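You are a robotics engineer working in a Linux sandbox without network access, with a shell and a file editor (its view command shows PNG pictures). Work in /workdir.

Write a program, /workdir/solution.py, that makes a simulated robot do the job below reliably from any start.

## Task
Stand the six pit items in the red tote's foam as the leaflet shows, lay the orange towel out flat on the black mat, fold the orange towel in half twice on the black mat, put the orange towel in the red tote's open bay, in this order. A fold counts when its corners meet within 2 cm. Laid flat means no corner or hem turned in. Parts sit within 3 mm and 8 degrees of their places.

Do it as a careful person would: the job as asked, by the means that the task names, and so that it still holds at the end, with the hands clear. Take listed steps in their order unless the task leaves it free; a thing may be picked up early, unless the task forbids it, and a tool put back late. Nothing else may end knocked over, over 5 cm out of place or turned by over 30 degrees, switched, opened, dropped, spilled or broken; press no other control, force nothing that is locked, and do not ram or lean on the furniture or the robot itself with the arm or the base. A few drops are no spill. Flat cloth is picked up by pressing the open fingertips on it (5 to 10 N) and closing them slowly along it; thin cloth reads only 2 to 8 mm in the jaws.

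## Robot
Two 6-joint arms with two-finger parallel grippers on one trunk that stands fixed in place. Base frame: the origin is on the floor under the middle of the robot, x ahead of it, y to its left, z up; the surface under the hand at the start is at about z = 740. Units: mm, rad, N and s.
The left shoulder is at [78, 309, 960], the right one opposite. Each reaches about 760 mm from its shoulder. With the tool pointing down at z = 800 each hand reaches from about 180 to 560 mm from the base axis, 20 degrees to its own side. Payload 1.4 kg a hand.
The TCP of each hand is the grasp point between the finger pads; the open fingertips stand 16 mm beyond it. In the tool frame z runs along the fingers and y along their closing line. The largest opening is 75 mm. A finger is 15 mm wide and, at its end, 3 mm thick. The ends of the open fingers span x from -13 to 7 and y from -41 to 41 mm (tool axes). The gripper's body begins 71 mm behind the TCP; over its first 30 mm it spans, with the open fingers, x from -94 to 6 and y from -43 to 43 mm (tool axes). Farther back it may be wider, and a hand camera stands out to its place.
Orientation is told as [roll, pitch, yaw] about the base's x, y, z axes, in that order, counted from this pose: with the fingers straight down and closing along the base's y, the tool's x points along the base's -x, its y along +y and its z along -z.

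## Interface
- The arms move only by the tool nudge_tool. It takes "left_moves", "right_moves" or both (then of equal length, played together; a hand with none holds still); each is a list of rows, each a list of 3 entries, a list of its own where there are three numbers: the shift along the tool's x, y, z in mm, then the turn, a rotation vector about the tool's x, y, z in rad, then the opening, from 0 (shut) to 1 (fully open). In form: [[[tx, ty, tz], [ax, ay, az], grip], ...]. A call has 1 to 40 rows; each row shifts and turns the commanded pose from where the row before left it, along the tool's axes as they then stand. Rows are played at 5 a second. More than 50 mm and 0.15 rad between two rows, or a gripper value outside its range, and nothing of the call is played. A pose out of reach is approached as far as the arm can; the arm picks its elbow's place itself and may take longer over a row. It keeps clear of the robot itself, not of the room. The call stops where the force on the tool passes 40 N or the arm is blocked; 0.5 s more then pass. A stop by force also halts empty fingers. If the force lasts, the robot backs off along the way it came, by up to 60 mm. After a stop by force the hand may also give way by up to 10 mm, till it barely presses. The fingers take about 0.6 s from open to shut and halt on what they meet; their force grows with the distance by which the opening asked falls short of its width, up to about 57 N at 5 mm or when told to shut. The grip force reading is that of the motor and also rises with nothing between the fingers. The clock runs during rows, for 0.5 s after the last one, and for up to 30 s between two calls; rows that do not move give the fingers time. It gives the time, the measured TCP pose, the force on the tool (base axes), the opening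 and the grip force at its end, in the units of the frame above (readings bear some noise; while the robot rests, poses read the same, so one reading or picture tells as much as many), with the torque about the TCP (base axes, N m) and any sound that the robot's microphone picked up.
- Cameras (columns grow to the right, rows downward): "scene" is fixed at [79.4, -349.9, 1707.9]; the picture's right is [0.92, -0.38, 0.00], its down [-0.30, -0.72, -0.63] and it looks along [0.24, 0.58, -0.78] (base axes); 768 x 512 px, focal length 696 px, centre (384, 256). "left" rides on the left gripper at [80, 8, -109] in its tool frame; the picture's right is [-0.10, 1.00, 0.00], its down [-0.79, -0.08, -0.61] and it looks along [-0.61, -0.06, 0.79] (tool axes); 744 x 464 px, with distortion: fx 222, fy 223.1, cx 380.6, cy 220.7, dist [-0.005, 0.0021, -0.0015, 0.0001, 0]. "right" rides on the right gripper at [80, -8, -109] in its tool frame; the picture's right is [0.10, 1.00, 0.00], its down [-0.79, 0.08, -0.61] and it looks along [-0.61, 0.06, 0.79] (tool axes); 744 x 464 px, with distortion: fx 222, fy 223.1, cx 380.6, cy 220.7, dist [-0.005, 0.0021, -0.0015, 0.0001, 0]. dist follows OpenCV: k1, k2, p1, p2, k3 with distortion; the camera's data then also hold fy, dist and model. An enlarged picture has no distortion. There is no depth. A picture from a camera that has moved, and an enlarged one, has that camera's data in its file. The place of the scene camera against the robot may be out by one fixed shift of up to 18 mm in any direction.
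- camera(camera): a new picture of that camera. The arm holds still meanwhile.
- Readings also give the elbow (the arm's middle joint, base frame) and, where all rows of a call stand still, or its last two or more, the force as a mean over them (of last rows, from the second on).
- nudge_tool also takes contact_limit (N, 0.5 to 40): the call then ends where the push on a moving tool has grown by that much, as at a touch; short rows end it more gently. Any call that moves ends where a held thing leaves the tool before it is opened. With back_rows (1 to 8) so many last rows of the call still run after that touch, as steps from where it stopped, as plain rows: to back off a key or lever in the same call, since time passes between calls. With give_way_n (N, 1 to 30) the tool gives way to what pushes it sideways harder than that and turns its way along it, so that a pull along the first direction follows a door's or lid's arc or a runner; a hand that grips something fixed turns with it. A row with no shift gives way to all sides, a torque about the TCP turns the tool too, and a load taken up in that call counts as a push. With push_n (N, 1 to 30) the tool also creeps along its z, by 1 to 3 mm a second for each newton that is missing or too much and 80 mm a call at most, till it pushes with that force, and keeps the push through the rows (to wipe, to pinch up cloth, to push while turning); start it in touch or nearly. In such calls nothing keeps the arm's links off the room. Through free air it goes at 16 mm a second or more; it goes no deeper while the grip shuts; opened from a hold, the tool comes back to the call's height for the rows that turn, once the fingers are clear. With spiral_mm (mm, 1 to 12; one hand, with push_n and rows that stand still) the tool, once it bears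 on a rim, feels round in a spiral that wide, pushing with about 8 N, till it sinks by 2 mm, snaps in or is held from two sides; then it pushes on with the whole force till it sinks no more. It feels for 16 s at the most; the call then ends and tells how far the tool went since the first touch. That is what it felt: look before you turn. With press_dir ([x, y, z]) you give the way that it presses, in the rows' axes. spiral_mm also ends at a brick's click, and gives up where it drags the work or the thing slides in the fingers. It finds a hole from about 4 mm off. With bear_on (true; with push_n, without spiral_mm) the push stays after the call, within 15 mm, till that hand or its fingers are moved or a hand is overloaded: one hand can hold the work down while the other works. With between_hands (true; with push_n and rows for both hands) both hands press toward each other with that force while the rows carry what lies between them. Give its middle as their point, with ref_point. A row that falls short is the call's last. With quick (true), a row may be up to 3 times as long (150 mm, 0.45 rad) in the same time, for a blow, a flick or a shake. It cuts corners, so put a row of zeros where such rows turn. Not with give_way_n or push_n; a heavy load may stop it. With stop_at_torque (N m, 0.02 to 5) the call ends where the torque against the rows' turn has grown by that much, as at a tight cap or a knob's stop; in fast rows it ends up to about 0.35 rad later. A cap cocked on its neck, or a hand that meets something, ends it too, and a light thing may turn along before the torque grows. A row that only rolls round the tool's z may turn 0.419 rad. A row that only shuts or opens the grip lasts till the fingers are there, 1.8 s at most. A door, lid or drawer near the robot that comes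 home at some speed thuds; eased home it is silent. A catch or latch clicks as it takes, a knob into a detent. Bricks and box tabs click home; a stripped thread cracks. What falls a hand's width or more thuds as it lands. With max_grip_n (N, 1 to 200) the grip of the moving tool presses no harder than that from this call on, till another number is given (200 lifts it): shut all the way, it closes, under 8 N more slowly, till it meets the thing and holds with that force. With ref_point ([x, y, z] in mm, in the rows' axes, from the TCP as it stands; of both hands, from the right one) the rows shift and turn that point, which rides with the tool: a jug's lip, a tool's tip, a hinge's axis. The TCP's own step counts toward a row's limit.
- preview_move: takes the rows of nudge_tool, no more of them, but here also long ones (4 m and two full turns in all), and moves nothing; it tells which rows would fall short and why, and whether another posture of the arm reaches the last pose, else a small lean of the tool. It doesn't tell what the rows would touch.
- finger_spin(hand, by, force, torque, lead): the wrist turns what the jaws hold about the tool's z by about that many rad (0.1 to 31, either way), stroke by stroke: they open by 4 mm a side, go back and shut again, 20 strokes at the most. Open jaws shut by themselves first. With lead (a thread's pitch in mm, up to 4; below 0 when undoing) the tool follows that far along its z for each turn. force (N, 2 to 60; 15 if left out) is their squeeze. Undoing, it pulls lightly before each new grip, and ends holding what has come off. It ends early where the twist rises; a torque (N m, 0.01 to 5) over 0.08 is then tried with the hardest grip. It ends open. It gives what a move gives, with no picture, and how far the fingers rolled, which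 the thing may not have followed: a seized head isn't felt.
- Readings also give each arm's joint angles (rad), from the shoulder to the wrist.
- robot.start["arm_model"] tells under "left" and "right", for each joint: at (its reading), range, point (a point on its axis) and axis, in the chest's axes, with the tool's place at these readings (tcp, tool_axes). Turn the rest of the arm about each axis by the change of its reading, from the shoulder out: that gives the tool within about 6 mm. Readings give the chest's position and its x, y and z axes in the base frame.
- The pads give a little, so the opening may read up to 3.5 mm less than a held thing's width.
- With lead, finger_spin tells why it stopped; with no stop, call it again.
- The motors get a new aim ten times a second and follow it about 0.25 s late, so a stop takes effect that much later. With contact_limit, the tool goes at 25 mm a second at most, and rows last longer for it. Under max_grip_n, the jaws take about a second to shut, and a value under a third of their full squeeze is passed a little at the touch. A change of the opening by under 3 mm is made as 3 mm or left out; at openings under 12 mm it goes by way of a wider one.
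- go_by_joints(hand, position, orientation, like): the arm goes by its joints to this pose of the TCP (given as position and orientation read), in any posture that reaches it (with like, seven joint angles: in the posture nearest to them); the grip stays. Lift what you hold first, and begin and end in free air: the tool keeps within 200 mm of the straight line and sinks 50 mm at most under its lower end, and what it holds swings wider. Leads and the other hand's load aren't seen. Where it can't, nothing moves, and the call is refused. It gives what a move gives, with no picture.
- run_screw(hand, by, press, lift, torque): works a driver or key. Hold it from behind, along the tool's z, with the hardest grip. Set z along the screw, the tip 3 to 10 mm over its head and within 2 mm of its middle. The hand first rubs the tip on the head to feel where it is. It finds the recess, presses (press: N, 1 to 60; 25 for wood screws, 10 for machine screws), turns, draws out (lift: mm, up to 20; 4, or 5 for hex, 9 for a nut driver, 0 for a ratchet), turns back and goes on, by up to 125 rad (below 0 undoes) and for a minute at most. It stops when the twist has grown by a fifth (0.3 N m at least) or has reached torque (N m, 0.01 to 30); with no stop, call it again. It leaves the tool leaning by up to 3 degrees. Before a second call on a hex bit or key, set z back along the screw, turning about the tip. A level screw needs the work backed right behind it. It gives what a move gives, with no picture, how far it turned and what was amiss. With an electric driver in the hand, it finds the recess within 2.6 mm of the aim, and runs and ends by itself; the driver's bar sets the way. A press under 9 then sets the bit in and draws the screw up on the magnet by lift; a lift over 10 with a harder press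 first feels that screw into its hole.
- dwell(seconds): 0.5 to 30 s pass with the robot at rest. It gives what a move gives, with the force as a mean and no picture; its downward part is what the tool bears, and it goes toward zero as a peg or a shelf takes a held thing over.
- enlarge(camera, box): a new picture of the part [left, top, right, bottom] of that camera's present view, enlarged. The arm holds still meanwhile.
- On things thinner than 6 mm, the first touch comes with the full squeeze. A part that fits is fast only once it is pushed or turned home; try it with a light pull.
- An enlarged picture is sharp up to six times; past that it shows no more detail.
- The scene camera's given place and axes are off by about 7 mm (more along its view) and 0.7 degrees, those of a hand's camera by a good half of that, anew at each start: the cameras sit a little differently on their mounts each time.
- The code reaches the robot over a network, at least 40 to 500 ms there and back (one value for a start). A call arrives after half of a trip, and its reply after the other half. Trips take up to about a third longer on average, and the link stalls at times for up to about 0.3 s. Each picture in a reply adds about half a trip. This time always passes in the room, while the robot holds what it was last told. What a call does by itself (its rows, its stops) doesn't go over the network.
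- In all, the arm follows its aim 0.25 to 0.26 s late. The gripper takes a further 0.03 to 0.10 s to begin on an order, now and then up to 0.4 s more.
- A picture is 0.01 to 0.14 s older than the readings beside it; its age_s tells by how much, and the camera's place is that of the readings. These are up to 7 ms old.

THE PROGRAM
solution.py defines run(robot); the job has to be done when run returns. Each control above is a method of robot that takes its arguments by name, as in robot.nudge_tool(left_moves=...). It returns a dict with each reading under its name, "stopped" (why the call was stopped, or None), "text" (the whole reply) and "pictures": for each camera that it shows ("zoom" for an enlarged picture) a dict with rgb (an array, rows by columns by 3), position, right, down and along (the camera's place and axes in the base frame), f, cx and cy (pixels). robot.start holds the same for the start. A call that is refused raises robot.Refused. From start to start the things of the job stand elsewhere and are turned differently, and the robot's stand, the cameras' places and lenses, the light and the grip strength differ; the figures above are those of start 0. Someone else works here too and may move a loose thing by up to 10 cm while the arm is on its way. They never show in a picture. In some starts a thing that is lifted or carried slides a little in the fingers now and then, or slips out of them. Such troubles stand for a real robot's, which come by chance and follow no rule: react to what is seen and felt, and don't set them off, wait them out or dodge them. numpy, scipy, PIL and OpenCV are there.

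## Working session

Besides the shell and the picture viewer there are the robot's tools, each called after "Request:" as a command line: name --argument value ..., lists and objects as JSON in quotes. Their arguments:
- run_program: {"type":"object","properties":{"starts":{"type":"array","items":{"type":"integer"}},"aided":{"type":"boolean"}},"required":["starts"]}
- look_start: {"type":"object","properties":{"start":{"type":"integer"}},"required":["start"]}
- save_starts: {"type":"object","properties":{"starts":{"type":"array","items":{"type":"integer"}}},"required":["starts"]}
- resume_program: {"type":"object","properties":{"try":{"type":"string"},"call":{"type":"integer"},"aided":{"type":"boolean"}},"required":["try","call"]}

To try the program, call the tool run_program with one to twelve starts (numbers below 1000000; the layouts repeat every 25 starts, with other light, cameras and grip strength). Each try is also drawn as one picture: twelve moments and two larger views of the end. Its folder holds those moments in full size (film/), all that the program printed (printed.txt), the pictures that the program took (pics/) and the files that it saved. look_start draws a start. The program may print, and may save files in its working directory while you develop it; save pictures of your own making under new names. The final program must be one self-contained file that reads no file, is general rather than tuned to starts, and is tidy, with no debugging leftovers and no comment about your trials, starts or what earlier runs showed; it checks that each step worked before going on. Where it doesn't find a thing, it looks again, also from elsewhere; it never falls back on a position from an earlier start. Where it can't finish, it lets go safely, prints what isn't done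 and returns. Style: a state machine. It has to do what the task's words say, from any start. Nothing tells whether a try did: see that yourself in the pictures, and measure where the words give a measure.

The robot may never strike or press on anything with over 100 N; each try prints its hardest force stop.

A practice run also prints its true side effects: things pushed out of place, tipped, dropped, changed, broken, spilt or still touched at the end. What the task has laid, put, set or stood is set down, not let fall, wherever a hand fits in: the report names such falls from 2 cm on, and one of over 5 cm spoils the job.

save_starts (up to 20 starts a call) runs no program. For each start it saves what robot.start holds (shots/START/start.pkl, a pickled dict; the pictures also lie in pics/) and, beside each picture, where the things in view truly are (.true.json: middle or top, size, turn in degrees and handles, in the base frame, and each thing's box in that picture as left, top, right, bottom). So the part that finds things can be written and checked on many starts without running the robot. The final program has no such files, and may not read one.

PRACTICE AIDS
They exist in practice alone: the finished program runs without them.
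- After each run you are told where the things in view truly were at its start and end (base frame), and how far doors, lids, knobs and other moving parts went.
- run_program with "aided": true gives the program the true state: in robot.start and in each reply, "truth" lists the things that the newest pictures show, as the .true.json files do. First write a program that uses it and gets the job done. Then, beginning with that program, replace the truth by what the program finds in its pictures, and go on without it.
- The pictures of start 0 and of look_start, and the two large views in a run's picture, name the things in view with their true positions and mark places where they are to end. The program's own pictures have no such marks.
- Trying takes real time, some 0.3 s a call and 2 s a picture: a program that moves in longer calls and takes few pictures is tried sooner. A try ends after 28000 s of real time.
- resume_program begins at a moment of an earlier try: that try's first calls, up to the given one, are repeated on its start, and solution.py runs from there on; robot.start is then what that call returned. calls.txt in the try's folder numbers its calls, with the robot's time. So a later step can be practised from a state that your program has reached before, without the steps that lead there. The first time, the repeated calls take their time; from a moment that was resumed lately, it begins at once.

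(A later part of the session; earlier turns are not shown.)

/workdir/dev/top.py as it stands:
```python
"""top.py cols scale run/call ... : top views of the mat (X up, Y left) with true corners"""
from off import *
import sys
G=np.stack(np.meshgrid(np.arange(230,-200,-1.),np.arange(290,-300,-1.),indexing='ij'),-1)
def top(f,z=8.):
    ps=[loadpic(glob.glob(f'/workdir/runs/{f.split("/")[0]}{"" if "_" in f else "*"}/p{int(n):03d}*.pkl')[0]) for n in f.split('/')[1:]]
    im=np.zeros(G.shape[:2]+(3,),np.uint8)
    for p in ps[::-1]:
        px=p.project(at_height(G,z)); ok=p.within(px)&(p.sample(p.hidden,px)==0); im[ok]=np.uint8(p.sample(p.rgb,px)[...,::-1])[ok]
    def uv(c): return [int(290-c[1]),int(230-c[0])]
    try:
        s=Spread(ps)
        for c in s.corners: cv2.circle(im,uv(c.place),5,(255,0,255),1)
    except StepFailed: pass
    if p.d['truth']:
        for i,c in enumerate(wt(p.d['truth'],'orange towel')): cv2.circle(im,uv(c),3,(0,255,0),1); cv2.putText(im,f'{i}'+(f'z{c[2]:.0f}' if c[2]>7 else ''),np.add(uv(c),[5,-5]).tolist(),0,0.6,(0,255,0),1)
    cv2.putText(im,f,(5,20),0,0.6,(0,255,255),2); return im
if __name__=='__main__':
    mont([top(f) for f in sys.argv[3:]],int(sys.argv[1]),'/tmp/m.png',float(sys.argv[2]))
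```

View /tmp/m.png

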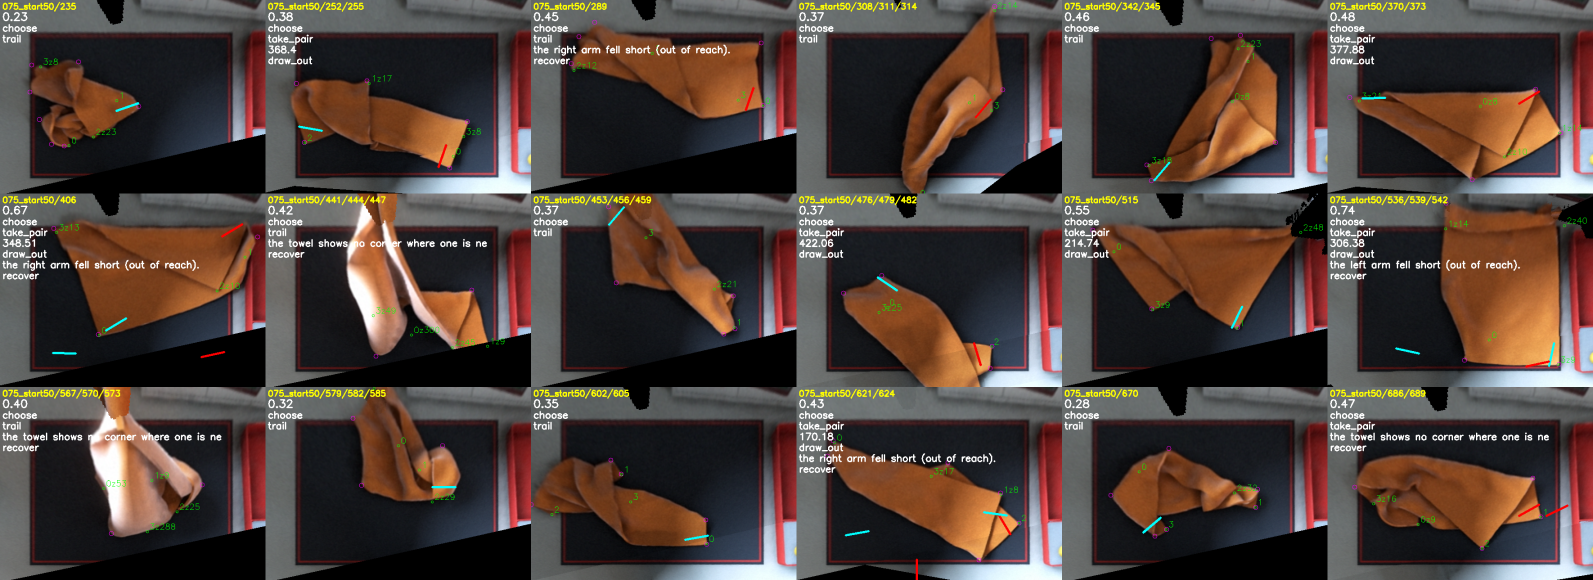

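```bash
cd /workdir/dev; grep -h "^  \[\(43[2-9]\|44[0-3]\|55[89]\|56[0-7]\)\]" ../runs/075_start50/log.txt | cut -c1-300 | sed 's/, /,/g'; cat ../src/10_arm.py; head -c 600 ../runs/075_start50/calls.txt; grep -h "would meet" ../runs/07[3-5]*/log.txt | grep -o "would meet[^;]*" | sort | uniq -c
```

```text
  [432] nudge_tool lx15 p[383.7,528.8,805.5] F[0.6,0.5,1.3] w3.6 g56.5 rx15 p[372.3,304.2,821.5] F[-1.9,-5.2,1.3] w4.8 g57.2 quick=False t=825.8 real=13.0  
  [433] nudge_tool lx13 p[395.4,537.0,769.3] F[1.2,-0.5,0.3] w3.6 g57.4 contact_limit=7 t=829.1 real=11.8 stopped in row 12 (left hand): the force on the tool changed by as much as was asked; the commanded pose now lies on the row's line,as far along as the tool got ["stopped in row 12 (left ha
  [434] nudge_tool lx2 p[396.3,537.4,769.9] F[-0.3,0.4,1.8] w19.5 g0.1  t=830.4 real=4.5  
  [435] nudge_tool lx5 p[391.9,533.0,844.5] F[-1.5,-0.1,-2.1] w19.6 g0.1  t=832.3 real=4.7  
  [436] nudge_tool rx13 p[371.1,304.8,821.5] F[-2.0,-6.2,1.4] w4.8 g56.9 contact_limit=7 t=833.6 real=3.0 stopped in row 2 (right hand): the force on the tool changed by as much as was asked; the commanded pose now lies on the row's line,as far along as the tool got ["stopped in row 2 (right ha
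  [437] nudge_tool rx2 p[371.6,304.8,821.9] F[-1.0,-2.8,0.4] w20.9 g0.1  t=835.5 real=3.9  
  [438] nudge_tool rx3 p[371.7,301.8,858.0] F[0.4,3.8,-1.7] w20.9 g0.0  t=837.0 real=4.0  
  [439] nudge_tool rx22 p[218.2,-382.3,1006.4] F[0.4,0.0,0.4] w20.9 g0.0 quick=False t=842.4 real=10.0  
  [440] nudge_tool lx8 p[305.3,374.6,1044.9] F[-0.3,0.7,-1.9] w4.2 g18.5 quick=False t=845.0 real=5.2  
  [441] camera camera=left t=None real=2.0  
  [442] enlarge camera=left box=[174,0,520,216] t=None real=3.3  ['2.15 times; it has an f,cx and cy of its own']
  [443] nudge_tool lx8 p[552.2,431.6,952.4] F[-9.3,-1.7,-4.0] w4.2 g19.1 quick=False t=849.6 real=8.6  
  [558] nudge_tool lx14 p[390.1,525.5,811.8] F[0.5,0.6,0.4] w3.9 g57.4 rx14 p[377.1,294.6,825.0] F[-0.8,0.1,1.3] w3.9 g57.1 quick=False t=1093.5 real=7.1  
  [559] nudge_tool lx15 p[395.2,532.0,770.8] F[-1.0,-0.1,1.8] w3.9 g56.9 contact_limit=7 t=1097.0 real=7.5 stopped in row 13 (left hand): the force on the tool changed by as much as was asked; the commanded pose now lies on the row's line,as far along as the tool got ["stopped in row 13 (left h
  [560] nudge_tool lx2 p[396.5,532.8,771.3] F[0.4,-0.3,1.3] w19.9 g0.2  t=1098.9 real=4.2  
  [561] nudge_tool lx5 p[392.1,529.4,845.1] F[1.2,0.7,-2.7] w20.0 g0.1  t=1100.8 real=4.3  
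  [562] nudge_tool rx14 p[377.0,298.7,817.7] F[2.9,6.8,-1.3] w3.9 g57.2 contact_limit=7 t=1102.8 real=4.1 stopped in row 5 (right hand): the force on the tool changed by as much as was asked; the commanded pose now lies on the row's line,as far along as the tool got ["stopped in row 5 (right ha
  [563] nudge_tool rx2 p[376.6,298.3,816.6] F[1.7,3.3,-0.3] w19.9 g0.1  t=1104.5 real=2.8  
  [564] nudge_tool rx3 p[377.9,296.6,863.3] F[-2.2,-6.4,-1.6] w19.9 g0.1  t=1106.0 real=2.3  
  [565] nudge_tool rx22 p[219.5,-383.2,1007.3] F[1.0,0.0,2.0] w19.9 g0.2 quick=False t=1111.3 real=6.5  
  [566] nudge_tool lx8 p[306.7,374.1,1044.7] F[0.1,0.8,-0.7] w3.2 g19.4 quick=False t=1114.0 real=3.8  
  [567] camera camera=left t=None real=1.6  
# ---------------------------------------------------------------- poses and the arms' geometry

HANDS = ("left", "right")
SIDE = {"left": 1, "right": -1}
OTHER = {"left": "right", "right": "left"}
FULL_OPENING = 75.0
FINGERTIP = 16.0
UP = np.array([0.0, 0.0, 1.0])
TOOL_DOWN = np.diag([-1.0, 1.0, -1.0])
UPPER_ARM, FOREARM, WRIST_LINK = 264.0, np.array([-60.0, 0.0, 245.0]), 74.0
WRIST_TO_TCP = np.array([44.0, 0.0, 166.3])
ELBOW_STRAIGHT = np.arctan2(60, 245)
JOINT_LOW = np.array([-2.583, -1.536, ELBOW_STRAIGHT + 0.2, -1.536, 0.3, -2.059])
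JOINT_HIGH = np.array([3.019, 2.059, 2.8, 1.536, 2.84, 2.059])
JOINT_STIFFNESS = np.array([80.0, 80, 80, 10, 10, 10])      # N m for each rad


def turn_about(axis, angle):
    """Rotation matrices about one coordinate axis; the angle may be an array."""
    angle = np.asarray(angle, float)
    i, j = (axis + 1) % 3, (axis + 2) % 3
    turn = np.zeros(angle.shape + (3, 3))
    turn[..., axis, axis] = 1
    turn[..., i, i] = turn[..., j, j] = np.cos(angle)
    turn[..., j, i] = np.sin(angle)
    turn[..., i, j] = -np.sin(angle)
    return turn


def from_rotvec(vector):
    return Rotation.from_rotvec(vector).as_matrix()


def to_rotvec(matrix):
    return Rotation.from_matrix(matrix).as_rotvec()


def wrap(angle):
    return (angle + np.pi) % (2 * np.pi) - np.pi


def length(vectors):
    return np.linalg.norm(vectors, axis=-1)


def unit(vectors):
    return vectors / (np.linalg.norm(vectors, axis=-1, keepdims=True) + 1e-9)


def heading(vector):
    return np.arctan2(vector[..., 1], vector[..., 0])


def at_height(points, z):
    points = np.asarray(points, float)
    return np.stack(np.broadcast_arrays(points[..., 0], points[..., 1], z), -1)


def pose(place, turn=np.eye(3)):
    """4x4 poses from places and rotation matrices, broadcast against each other."""
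    place = np.asarray(place, float)
    out = np.zeros(np.broadcast_shapes(place.shape[:-1], turn.shape[:-2]) + (4, 4))
    out[..., :3, :3], out[..., :3, 3], out[..., 3, 3] = turn, place, 1
    return out


def flat_pose(x, y, yaw, z=0.0):
    return pose(np.stack(np.broadcast_arrays(x, y, z), -1), turn_about(2, yaw))


def inverse(frame):
    return np.linalg.inv(frame)


def carry(frame, points):
    """Points (rows) given in a frame, or in each of many frames, told outside it."""
    return points @ np.swapaxes(frame[..., :3, :3], -1, -2) + frame[..., None, :3, 3]


def shifted(frame, by):
    return pose(frame[..., :3, 3] + by, frame[..., :3, :3])


def twisted(frame, twist):
    """The frame turned about its own origin by twist[:3] and shifted by twist[3:6]."""
    return pose(frame[:3, 3] + twist[3:6], from_rotvec(twist[:3]) @ frame[:3, :3])


def twist_between(a, b):
    return np.r_[to_rotvec(b[:3, :3] @ a[:3, :3].T), b[:3, 3] - a[:3, 3]]


def tool_turn(azimuth, lean, roll=0.0):
    """Fingers down with the camera behind them, leaning out toward the azimuth, then rolled."""
    return turn_about(2, azimuth) @ turn_about(1, -np.asarray(lean)) @ TOOL_DOWN @ turn_about(2, roll)


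def arm_root(hand):
    return np.array([60.0, 300.0 * SIDE[hand], 960.0])


def link_frames(hand, q):
    """Base-frame poses of the six links and the tool; q may hold many postures."""
    s = SIDE[hand]
    q = np.moveaxis(q, -1, 0)
    steps = [pose(arm_root(hand), turn_about(2, -s * q[0])),
             pose([20, 0, 0], turn_about(1, q[1])),
             pose([0, 0, UPPER_ARM], turn_about(1, q[2])),
             pose(FOREARM, turn_about(1, q[3])),
             pose([0, 0, WRIST_LINK], turn_about(0, s * (np.pi / 2 - q[4]))),
             pose([0, 0, 0], turn_about(2, -s * q[5])),
             pose(WRIST_TO_TCP)]
    return list(itertools.accumulate(steps, np.matmul))


def solve_joints(hand, tool):
    """Joint angles for base-frame tool poses, and how far they stay from the joints' ends."""
    s = SIDE[hand]
    wrist = tool[..., :3, 3] - tool[..., :3, :3] @ WRIST_TO_TCP - arm_root(hand)
    azimuth = heading(wrist)
    turn = turn_about(2, -azimuth) @ tool[..., :3, :3]
    pitch = np.arctan2(turn[..., 0, 2], turn[..., 2, 2])
    out = length(wrist[..., :2]) - 20 - WRIST_LINK * np.sin(pitch)
    up = wrist[..., 2] - WRIST_LINK * np.cos(pitch)
    fore = length(FOREARM)
    cosine = (out ** 2 + up ** 2 - UPPER_ARM ** 2 - fore ** 2) / (2 * UPPER_ARM * fore)
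    bend = np.arccos(np.clip(cosine, -1, 1))
    shoulder = np.arctan2(out, up) - np.arctan2(fore * np.sin(bend), UPPER_ARM + fore * np.cos(bend))
    elbow = bend + ELBOW_STRAIGHT
    q = np.stack([-s * azimuth, shoulder, elbow, wrap(pitch - shoulder - elbow),
                  np.pi / 2 + s * np.arcsin(np.clip(turn[..., 1, 2], -1, 1)),
                  -s * np.arctan2(turn[..., 1, 0], turn[..., 1, 1])], -1)
    margin = np.minimum(q - JOINT_LOW, JOINT_HIGH - q).min(-1) - np.maximum(cosine - 1, 0)
    return q, np.minimum(margin, shoulder_gap(hand, tool) / 100)


def pressing_aims(hand, tool, forces):
    """Base-frame aims at which the soft joints press the fingertips straight down where they are."""
    q = solve_joints(hand, tool)[0]
    heights = carry(link_frames(hand, q + 1e-3 * np.eye(7, 6))[6], FINGERTIP * UP[None])[:, 0, 2]
    return link_frames(hand, q - np.outer(forces, heights[:6] - heights[6]) / JOINT_STIFFNESS)[6]


def shoulder_gap(hand, tool):
    """The room between the hand's camera and its own shoulder, for base-frame tool poses."""
    return length((carry(tool, np.array([[88.0, 0, -120]]))[..., 0, :] - arm_root(hand))[..., :2]) - 62


def camera_mount(hand):
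    s = SIDE[hand]
    return pose([80.1, 7.8 * s, -109.4], turn_about(2, np.pi / 2 + 0.0974 * s) @ turn_about(0, -0.6589))


# Sections of a finger: tool z, x of its front, x of its back, thickness.
FINGER_SECTIONS = [(16, 3.5, -6.3, 1.5), (11, 6.5, -11, 2), (0, 6.5, -21, 4), (-15, 6.5, -35, 6.6),
                   (-30, 6.5, -49, 13), (-46, 6.5, -62, 20), (-66, 6.5, -72, 24)]
BODY_CORNERS = np.array([*itertools.product(np.linspace(6, -94, 6), np.linspace(-45, 45, 5), [-68]),
                         *itertools.product((6, -44, -94), (-45, 0, 45), [-101])])
HAND_BALLS = np.array([(-44, 0, -125, 36), (-44, 0, -170, 40), (88, 0, -120, 20), (50, 0, -140, 12),
                       (15, 0, -140, 12)], float)


def finger_points(opening, side):
    return np.array([(x, side * (opening / 2 + y), z) for z, front, back, thick in FINGER_SECTIONS
                     for x in (front, (front + back) / 2, back) for y in (0, thick)])


def hand_balls(opening):
    """Points and radii, in the tool frame, that stand for the gripper and its camera."""
    points = np.vstack([finger_points(opening, 1), finger_points(opening, -1), BODY_CORNERS])
    return np.vstack([points, HAND_BALLS[:, :3]]), np.r_[np.clip(-points[:, 2] / 14, 0, 5), HAND_BALLS[:, 3] + 5]


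def arm_balls(hand, q):
    """Base-frame points and radii that stand for the arm from its shoulder to its wrist."""
    frames = link_frames(hand, q)
    share = np.linspace(0, 1, 6)[:, None]
    points = np.concatenate([carry(frames[1], share * [0, 0, UPPER_ARM]),
                             carry(frames[2], share * [0, 0, FOREARM[2]] + [FOREARM[0], 0, 0]),
                             carry(frames[3], np.array([(-45.0, 0, 30), (-60.0, 0, WRIST_LINK)]))], -2)
    return points, np.full(points.shape[-2], 45.0)
1 0.3 s camera
2 0.9 s camera
3 1.5 s camera
4 6.3 s enlarge
5 7.0 s enlarge
6 7.6 s camera
7 8.4 s enlarge
8 9.1 s enlarge
9 9.8 s enlarge
10 17.4 s nudge_tool
11 17.8 s camera
12 18.9 s enlarge
13 20.9 s nudge_tool
14 22.3 s nudge_tool
15 24.6 s nudge_tool
16 26.1 s nudge_tool
17 27.7 s nudge_tool
18 29.2 s nudge_tool
19 32.7 s nudge_tool
20 38.7 s nudge_tool
21 39.1 s camera
22 39.8 s enlarge
23 41.6 s nudge_tool
24 42.9 s nudge_tool
25 43.4 s camera
26 44.1 s enlarge
27 45.7 s nudge_tool
28 47.0 s nudge_tool
29 48.4 s nudge_tool
30 49.6 s nudge_tool
31 51.0 s nudge_tool
32 53.5 s nudge_too     26 would meet the other arm
     16 would meet the robot's body
```

```bash
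cd /workdir/dev; python3 seq.py 6 0.45 075_start53:7-22 075_start62:2-6 075_start64:3-5 075_start51:1-8; ./T 075_start53 200 | grep -A3 "SPAN \(299\|308\|353\)" | grep "LAY\|steered"
```

```text
 LAY l [-125 156 275] [135 86 25] at [141 84 26] r [-200 -125 275] [ 60 -194 25] at [ 62 -190 34]
 LAY l [-124 160 275] [136 90 25] at [140 88 33] r [-202 -129 275] [ 59 -199 25] at [ 63 -194 35]
 LAY l [-103 182 275] [157 112 25] at [154 110 22] r [-192 -151 275] [ 68 -220 25] at [ 68 -209 37]
```

View /tmp/m.png

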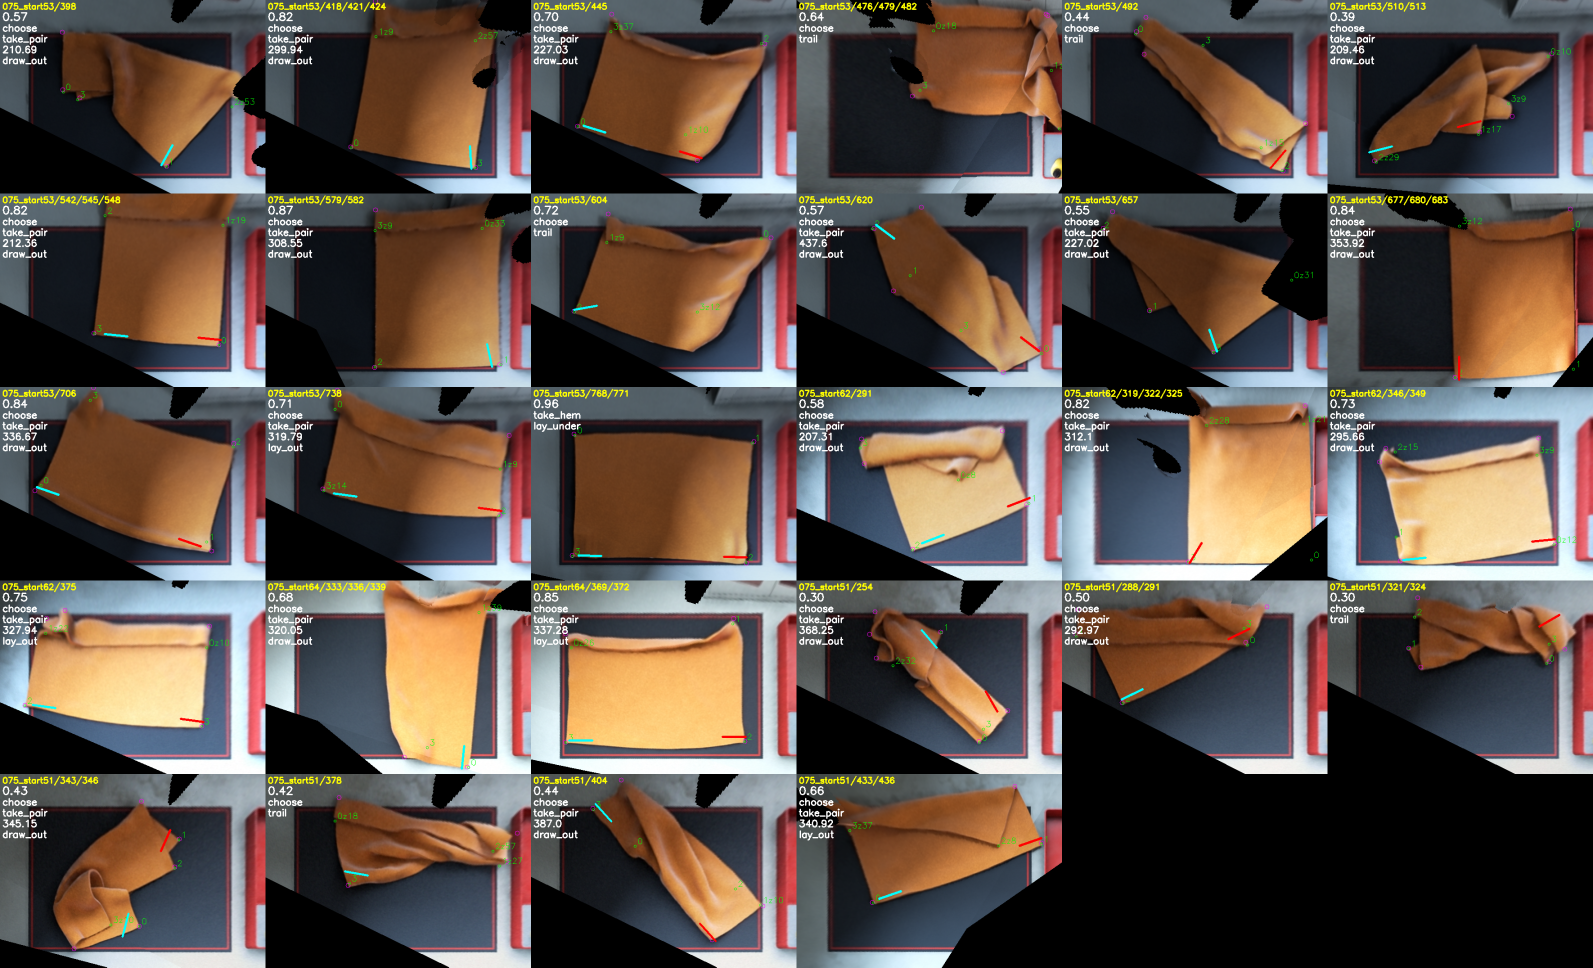

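```bash
cd /workdir/dev; python3 seq.py 6 0.45 075_start63:1-7 075_start70:1-19; ./T 075_start63 230 | sed -n '/SPAN 316/,/not in sight/p' | grep -v "TOWEL\|NEAT"
```

```text
 SPAN 316.97
STATE draw_out call 442 real 1185
 LAY l [-278 88 275] [-17 158 25] at [-11 163 45] r [-198 -209 275] [ 63 -139 25] at [ 63 -132 33]
STATE inspect call 448 real 1217
 BOX 0.77 [-56 -11] [401 252] (-104,-231 0.0T) (18,212 8.1)
STATE choose call 457 real 1247
STATE take_pair call 457 real 1247
Setback: the towel shows no corner where one is needed.
STATE recover call 459 real 1259
 PINCH right [ 64 -133] closing -104.0 lean -22.0 width 6.1 tips [ 64 -133 32] true [-16,3,30]
STATE inspect call 463 real 1282
 BOX 0.56 [-27 130] [497 241] (-165,141 4.6T) (55,25 11.5)
STATE choose call 472 real 1314
STATE trail call 472 real 1314
Setback: the towel shows no corner where one is needed.
STATE recover call 475 real 1339
STATE inspect call 477 real 1365
Setback: the towel is not in sight.
```

View /tmp/m.png

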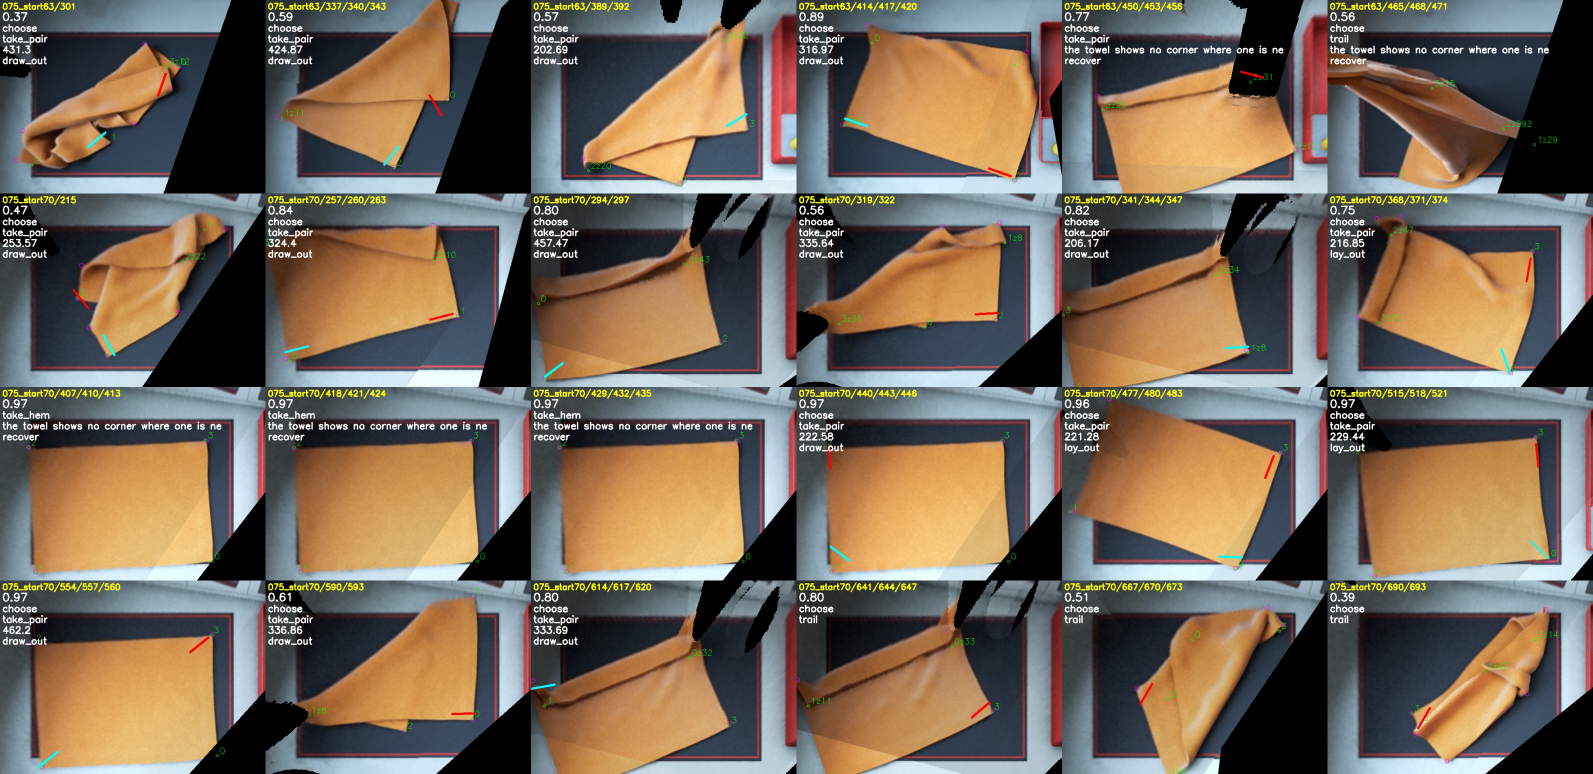

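```bash
cd /workdir; ls; wc -l src/*.py dev/*.py 2>/dev/null | tail -80
```

```text
dev
old
pics
runs
shots
solution.py
src
start0
    19 src/00_head.py
   181 src/10_arm.py
   178 src/20_picture.py
   290 src/25_station.py
   462 src/30_rig.py
   227 src/35_finding.py
   417 src/40_items.py
   381 src/45_cloth.py
   226 src/50_towel.py
   163 src/55_folding.py
    62 src/90_main.py
    26 dev/base.py
    26 dev/build.py
    24 dev/bundle0.py
    21 dev/c_data.py
    31 dev/c_show.py
     8 dev/crop.py
    22 dev/e1.py
    34 dev/e10.py
    15 dev/e11.py
     3 dev/e12.py
    16 dev/e13.py
     5 dev/e14.py
     4 dev/e15.py
    11 dev/e2.py
    25 dev/e3.py
    13 dev/e4.py
    16 dev/e5.py
    23 dev/e6.py
     8 dev/e7.py
    14 dev/e8.py
     3 dev/e9.py
    42 dev/e_.py
     9 dev/ed.py
    38 dev/errm.py
    28 dev/fing.py
    26 dev/full.py
    31 dev/fx.py
    10 dev/geo0.py
     9 dev/h_.py
    55 dev/harness.py
    10 dev/hist.py
    25 dev/kin0.py
  2626 dev/lib.py
    16 dev/mont.py
    43 dev/off.py
     9 dev/plot.py
    30 dev/room.py
    10 dev/seg.py
    18 dev/seq.py
    14 dev/show.py
    14 dev/summ.py
    14 dev/t1.py
    17 dev/t_coarse.py
    17 dev/t_col.py
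    23 dev/t_find.py
    22 dev/t_flip.py
    17 dev/t_heap.py
    13 dev/t_hull.py
    17 dev/t_item.py
    10 dev/t_lay.py
     7 dev/t_or.py
    15 dev/t_plan.py
    19 dev/t_seat.py
    31 dev/t_seat2.py
    14 dev/t_shape.py
    28 dev/t_shape2.py
    15 dev/t_sp.py
     8 dev/t_x.py
    19 dev/top.py
   104 dev/trk0.py
    42 dev/ttrace.py
    18 dev/tw.py
  6487 total
```

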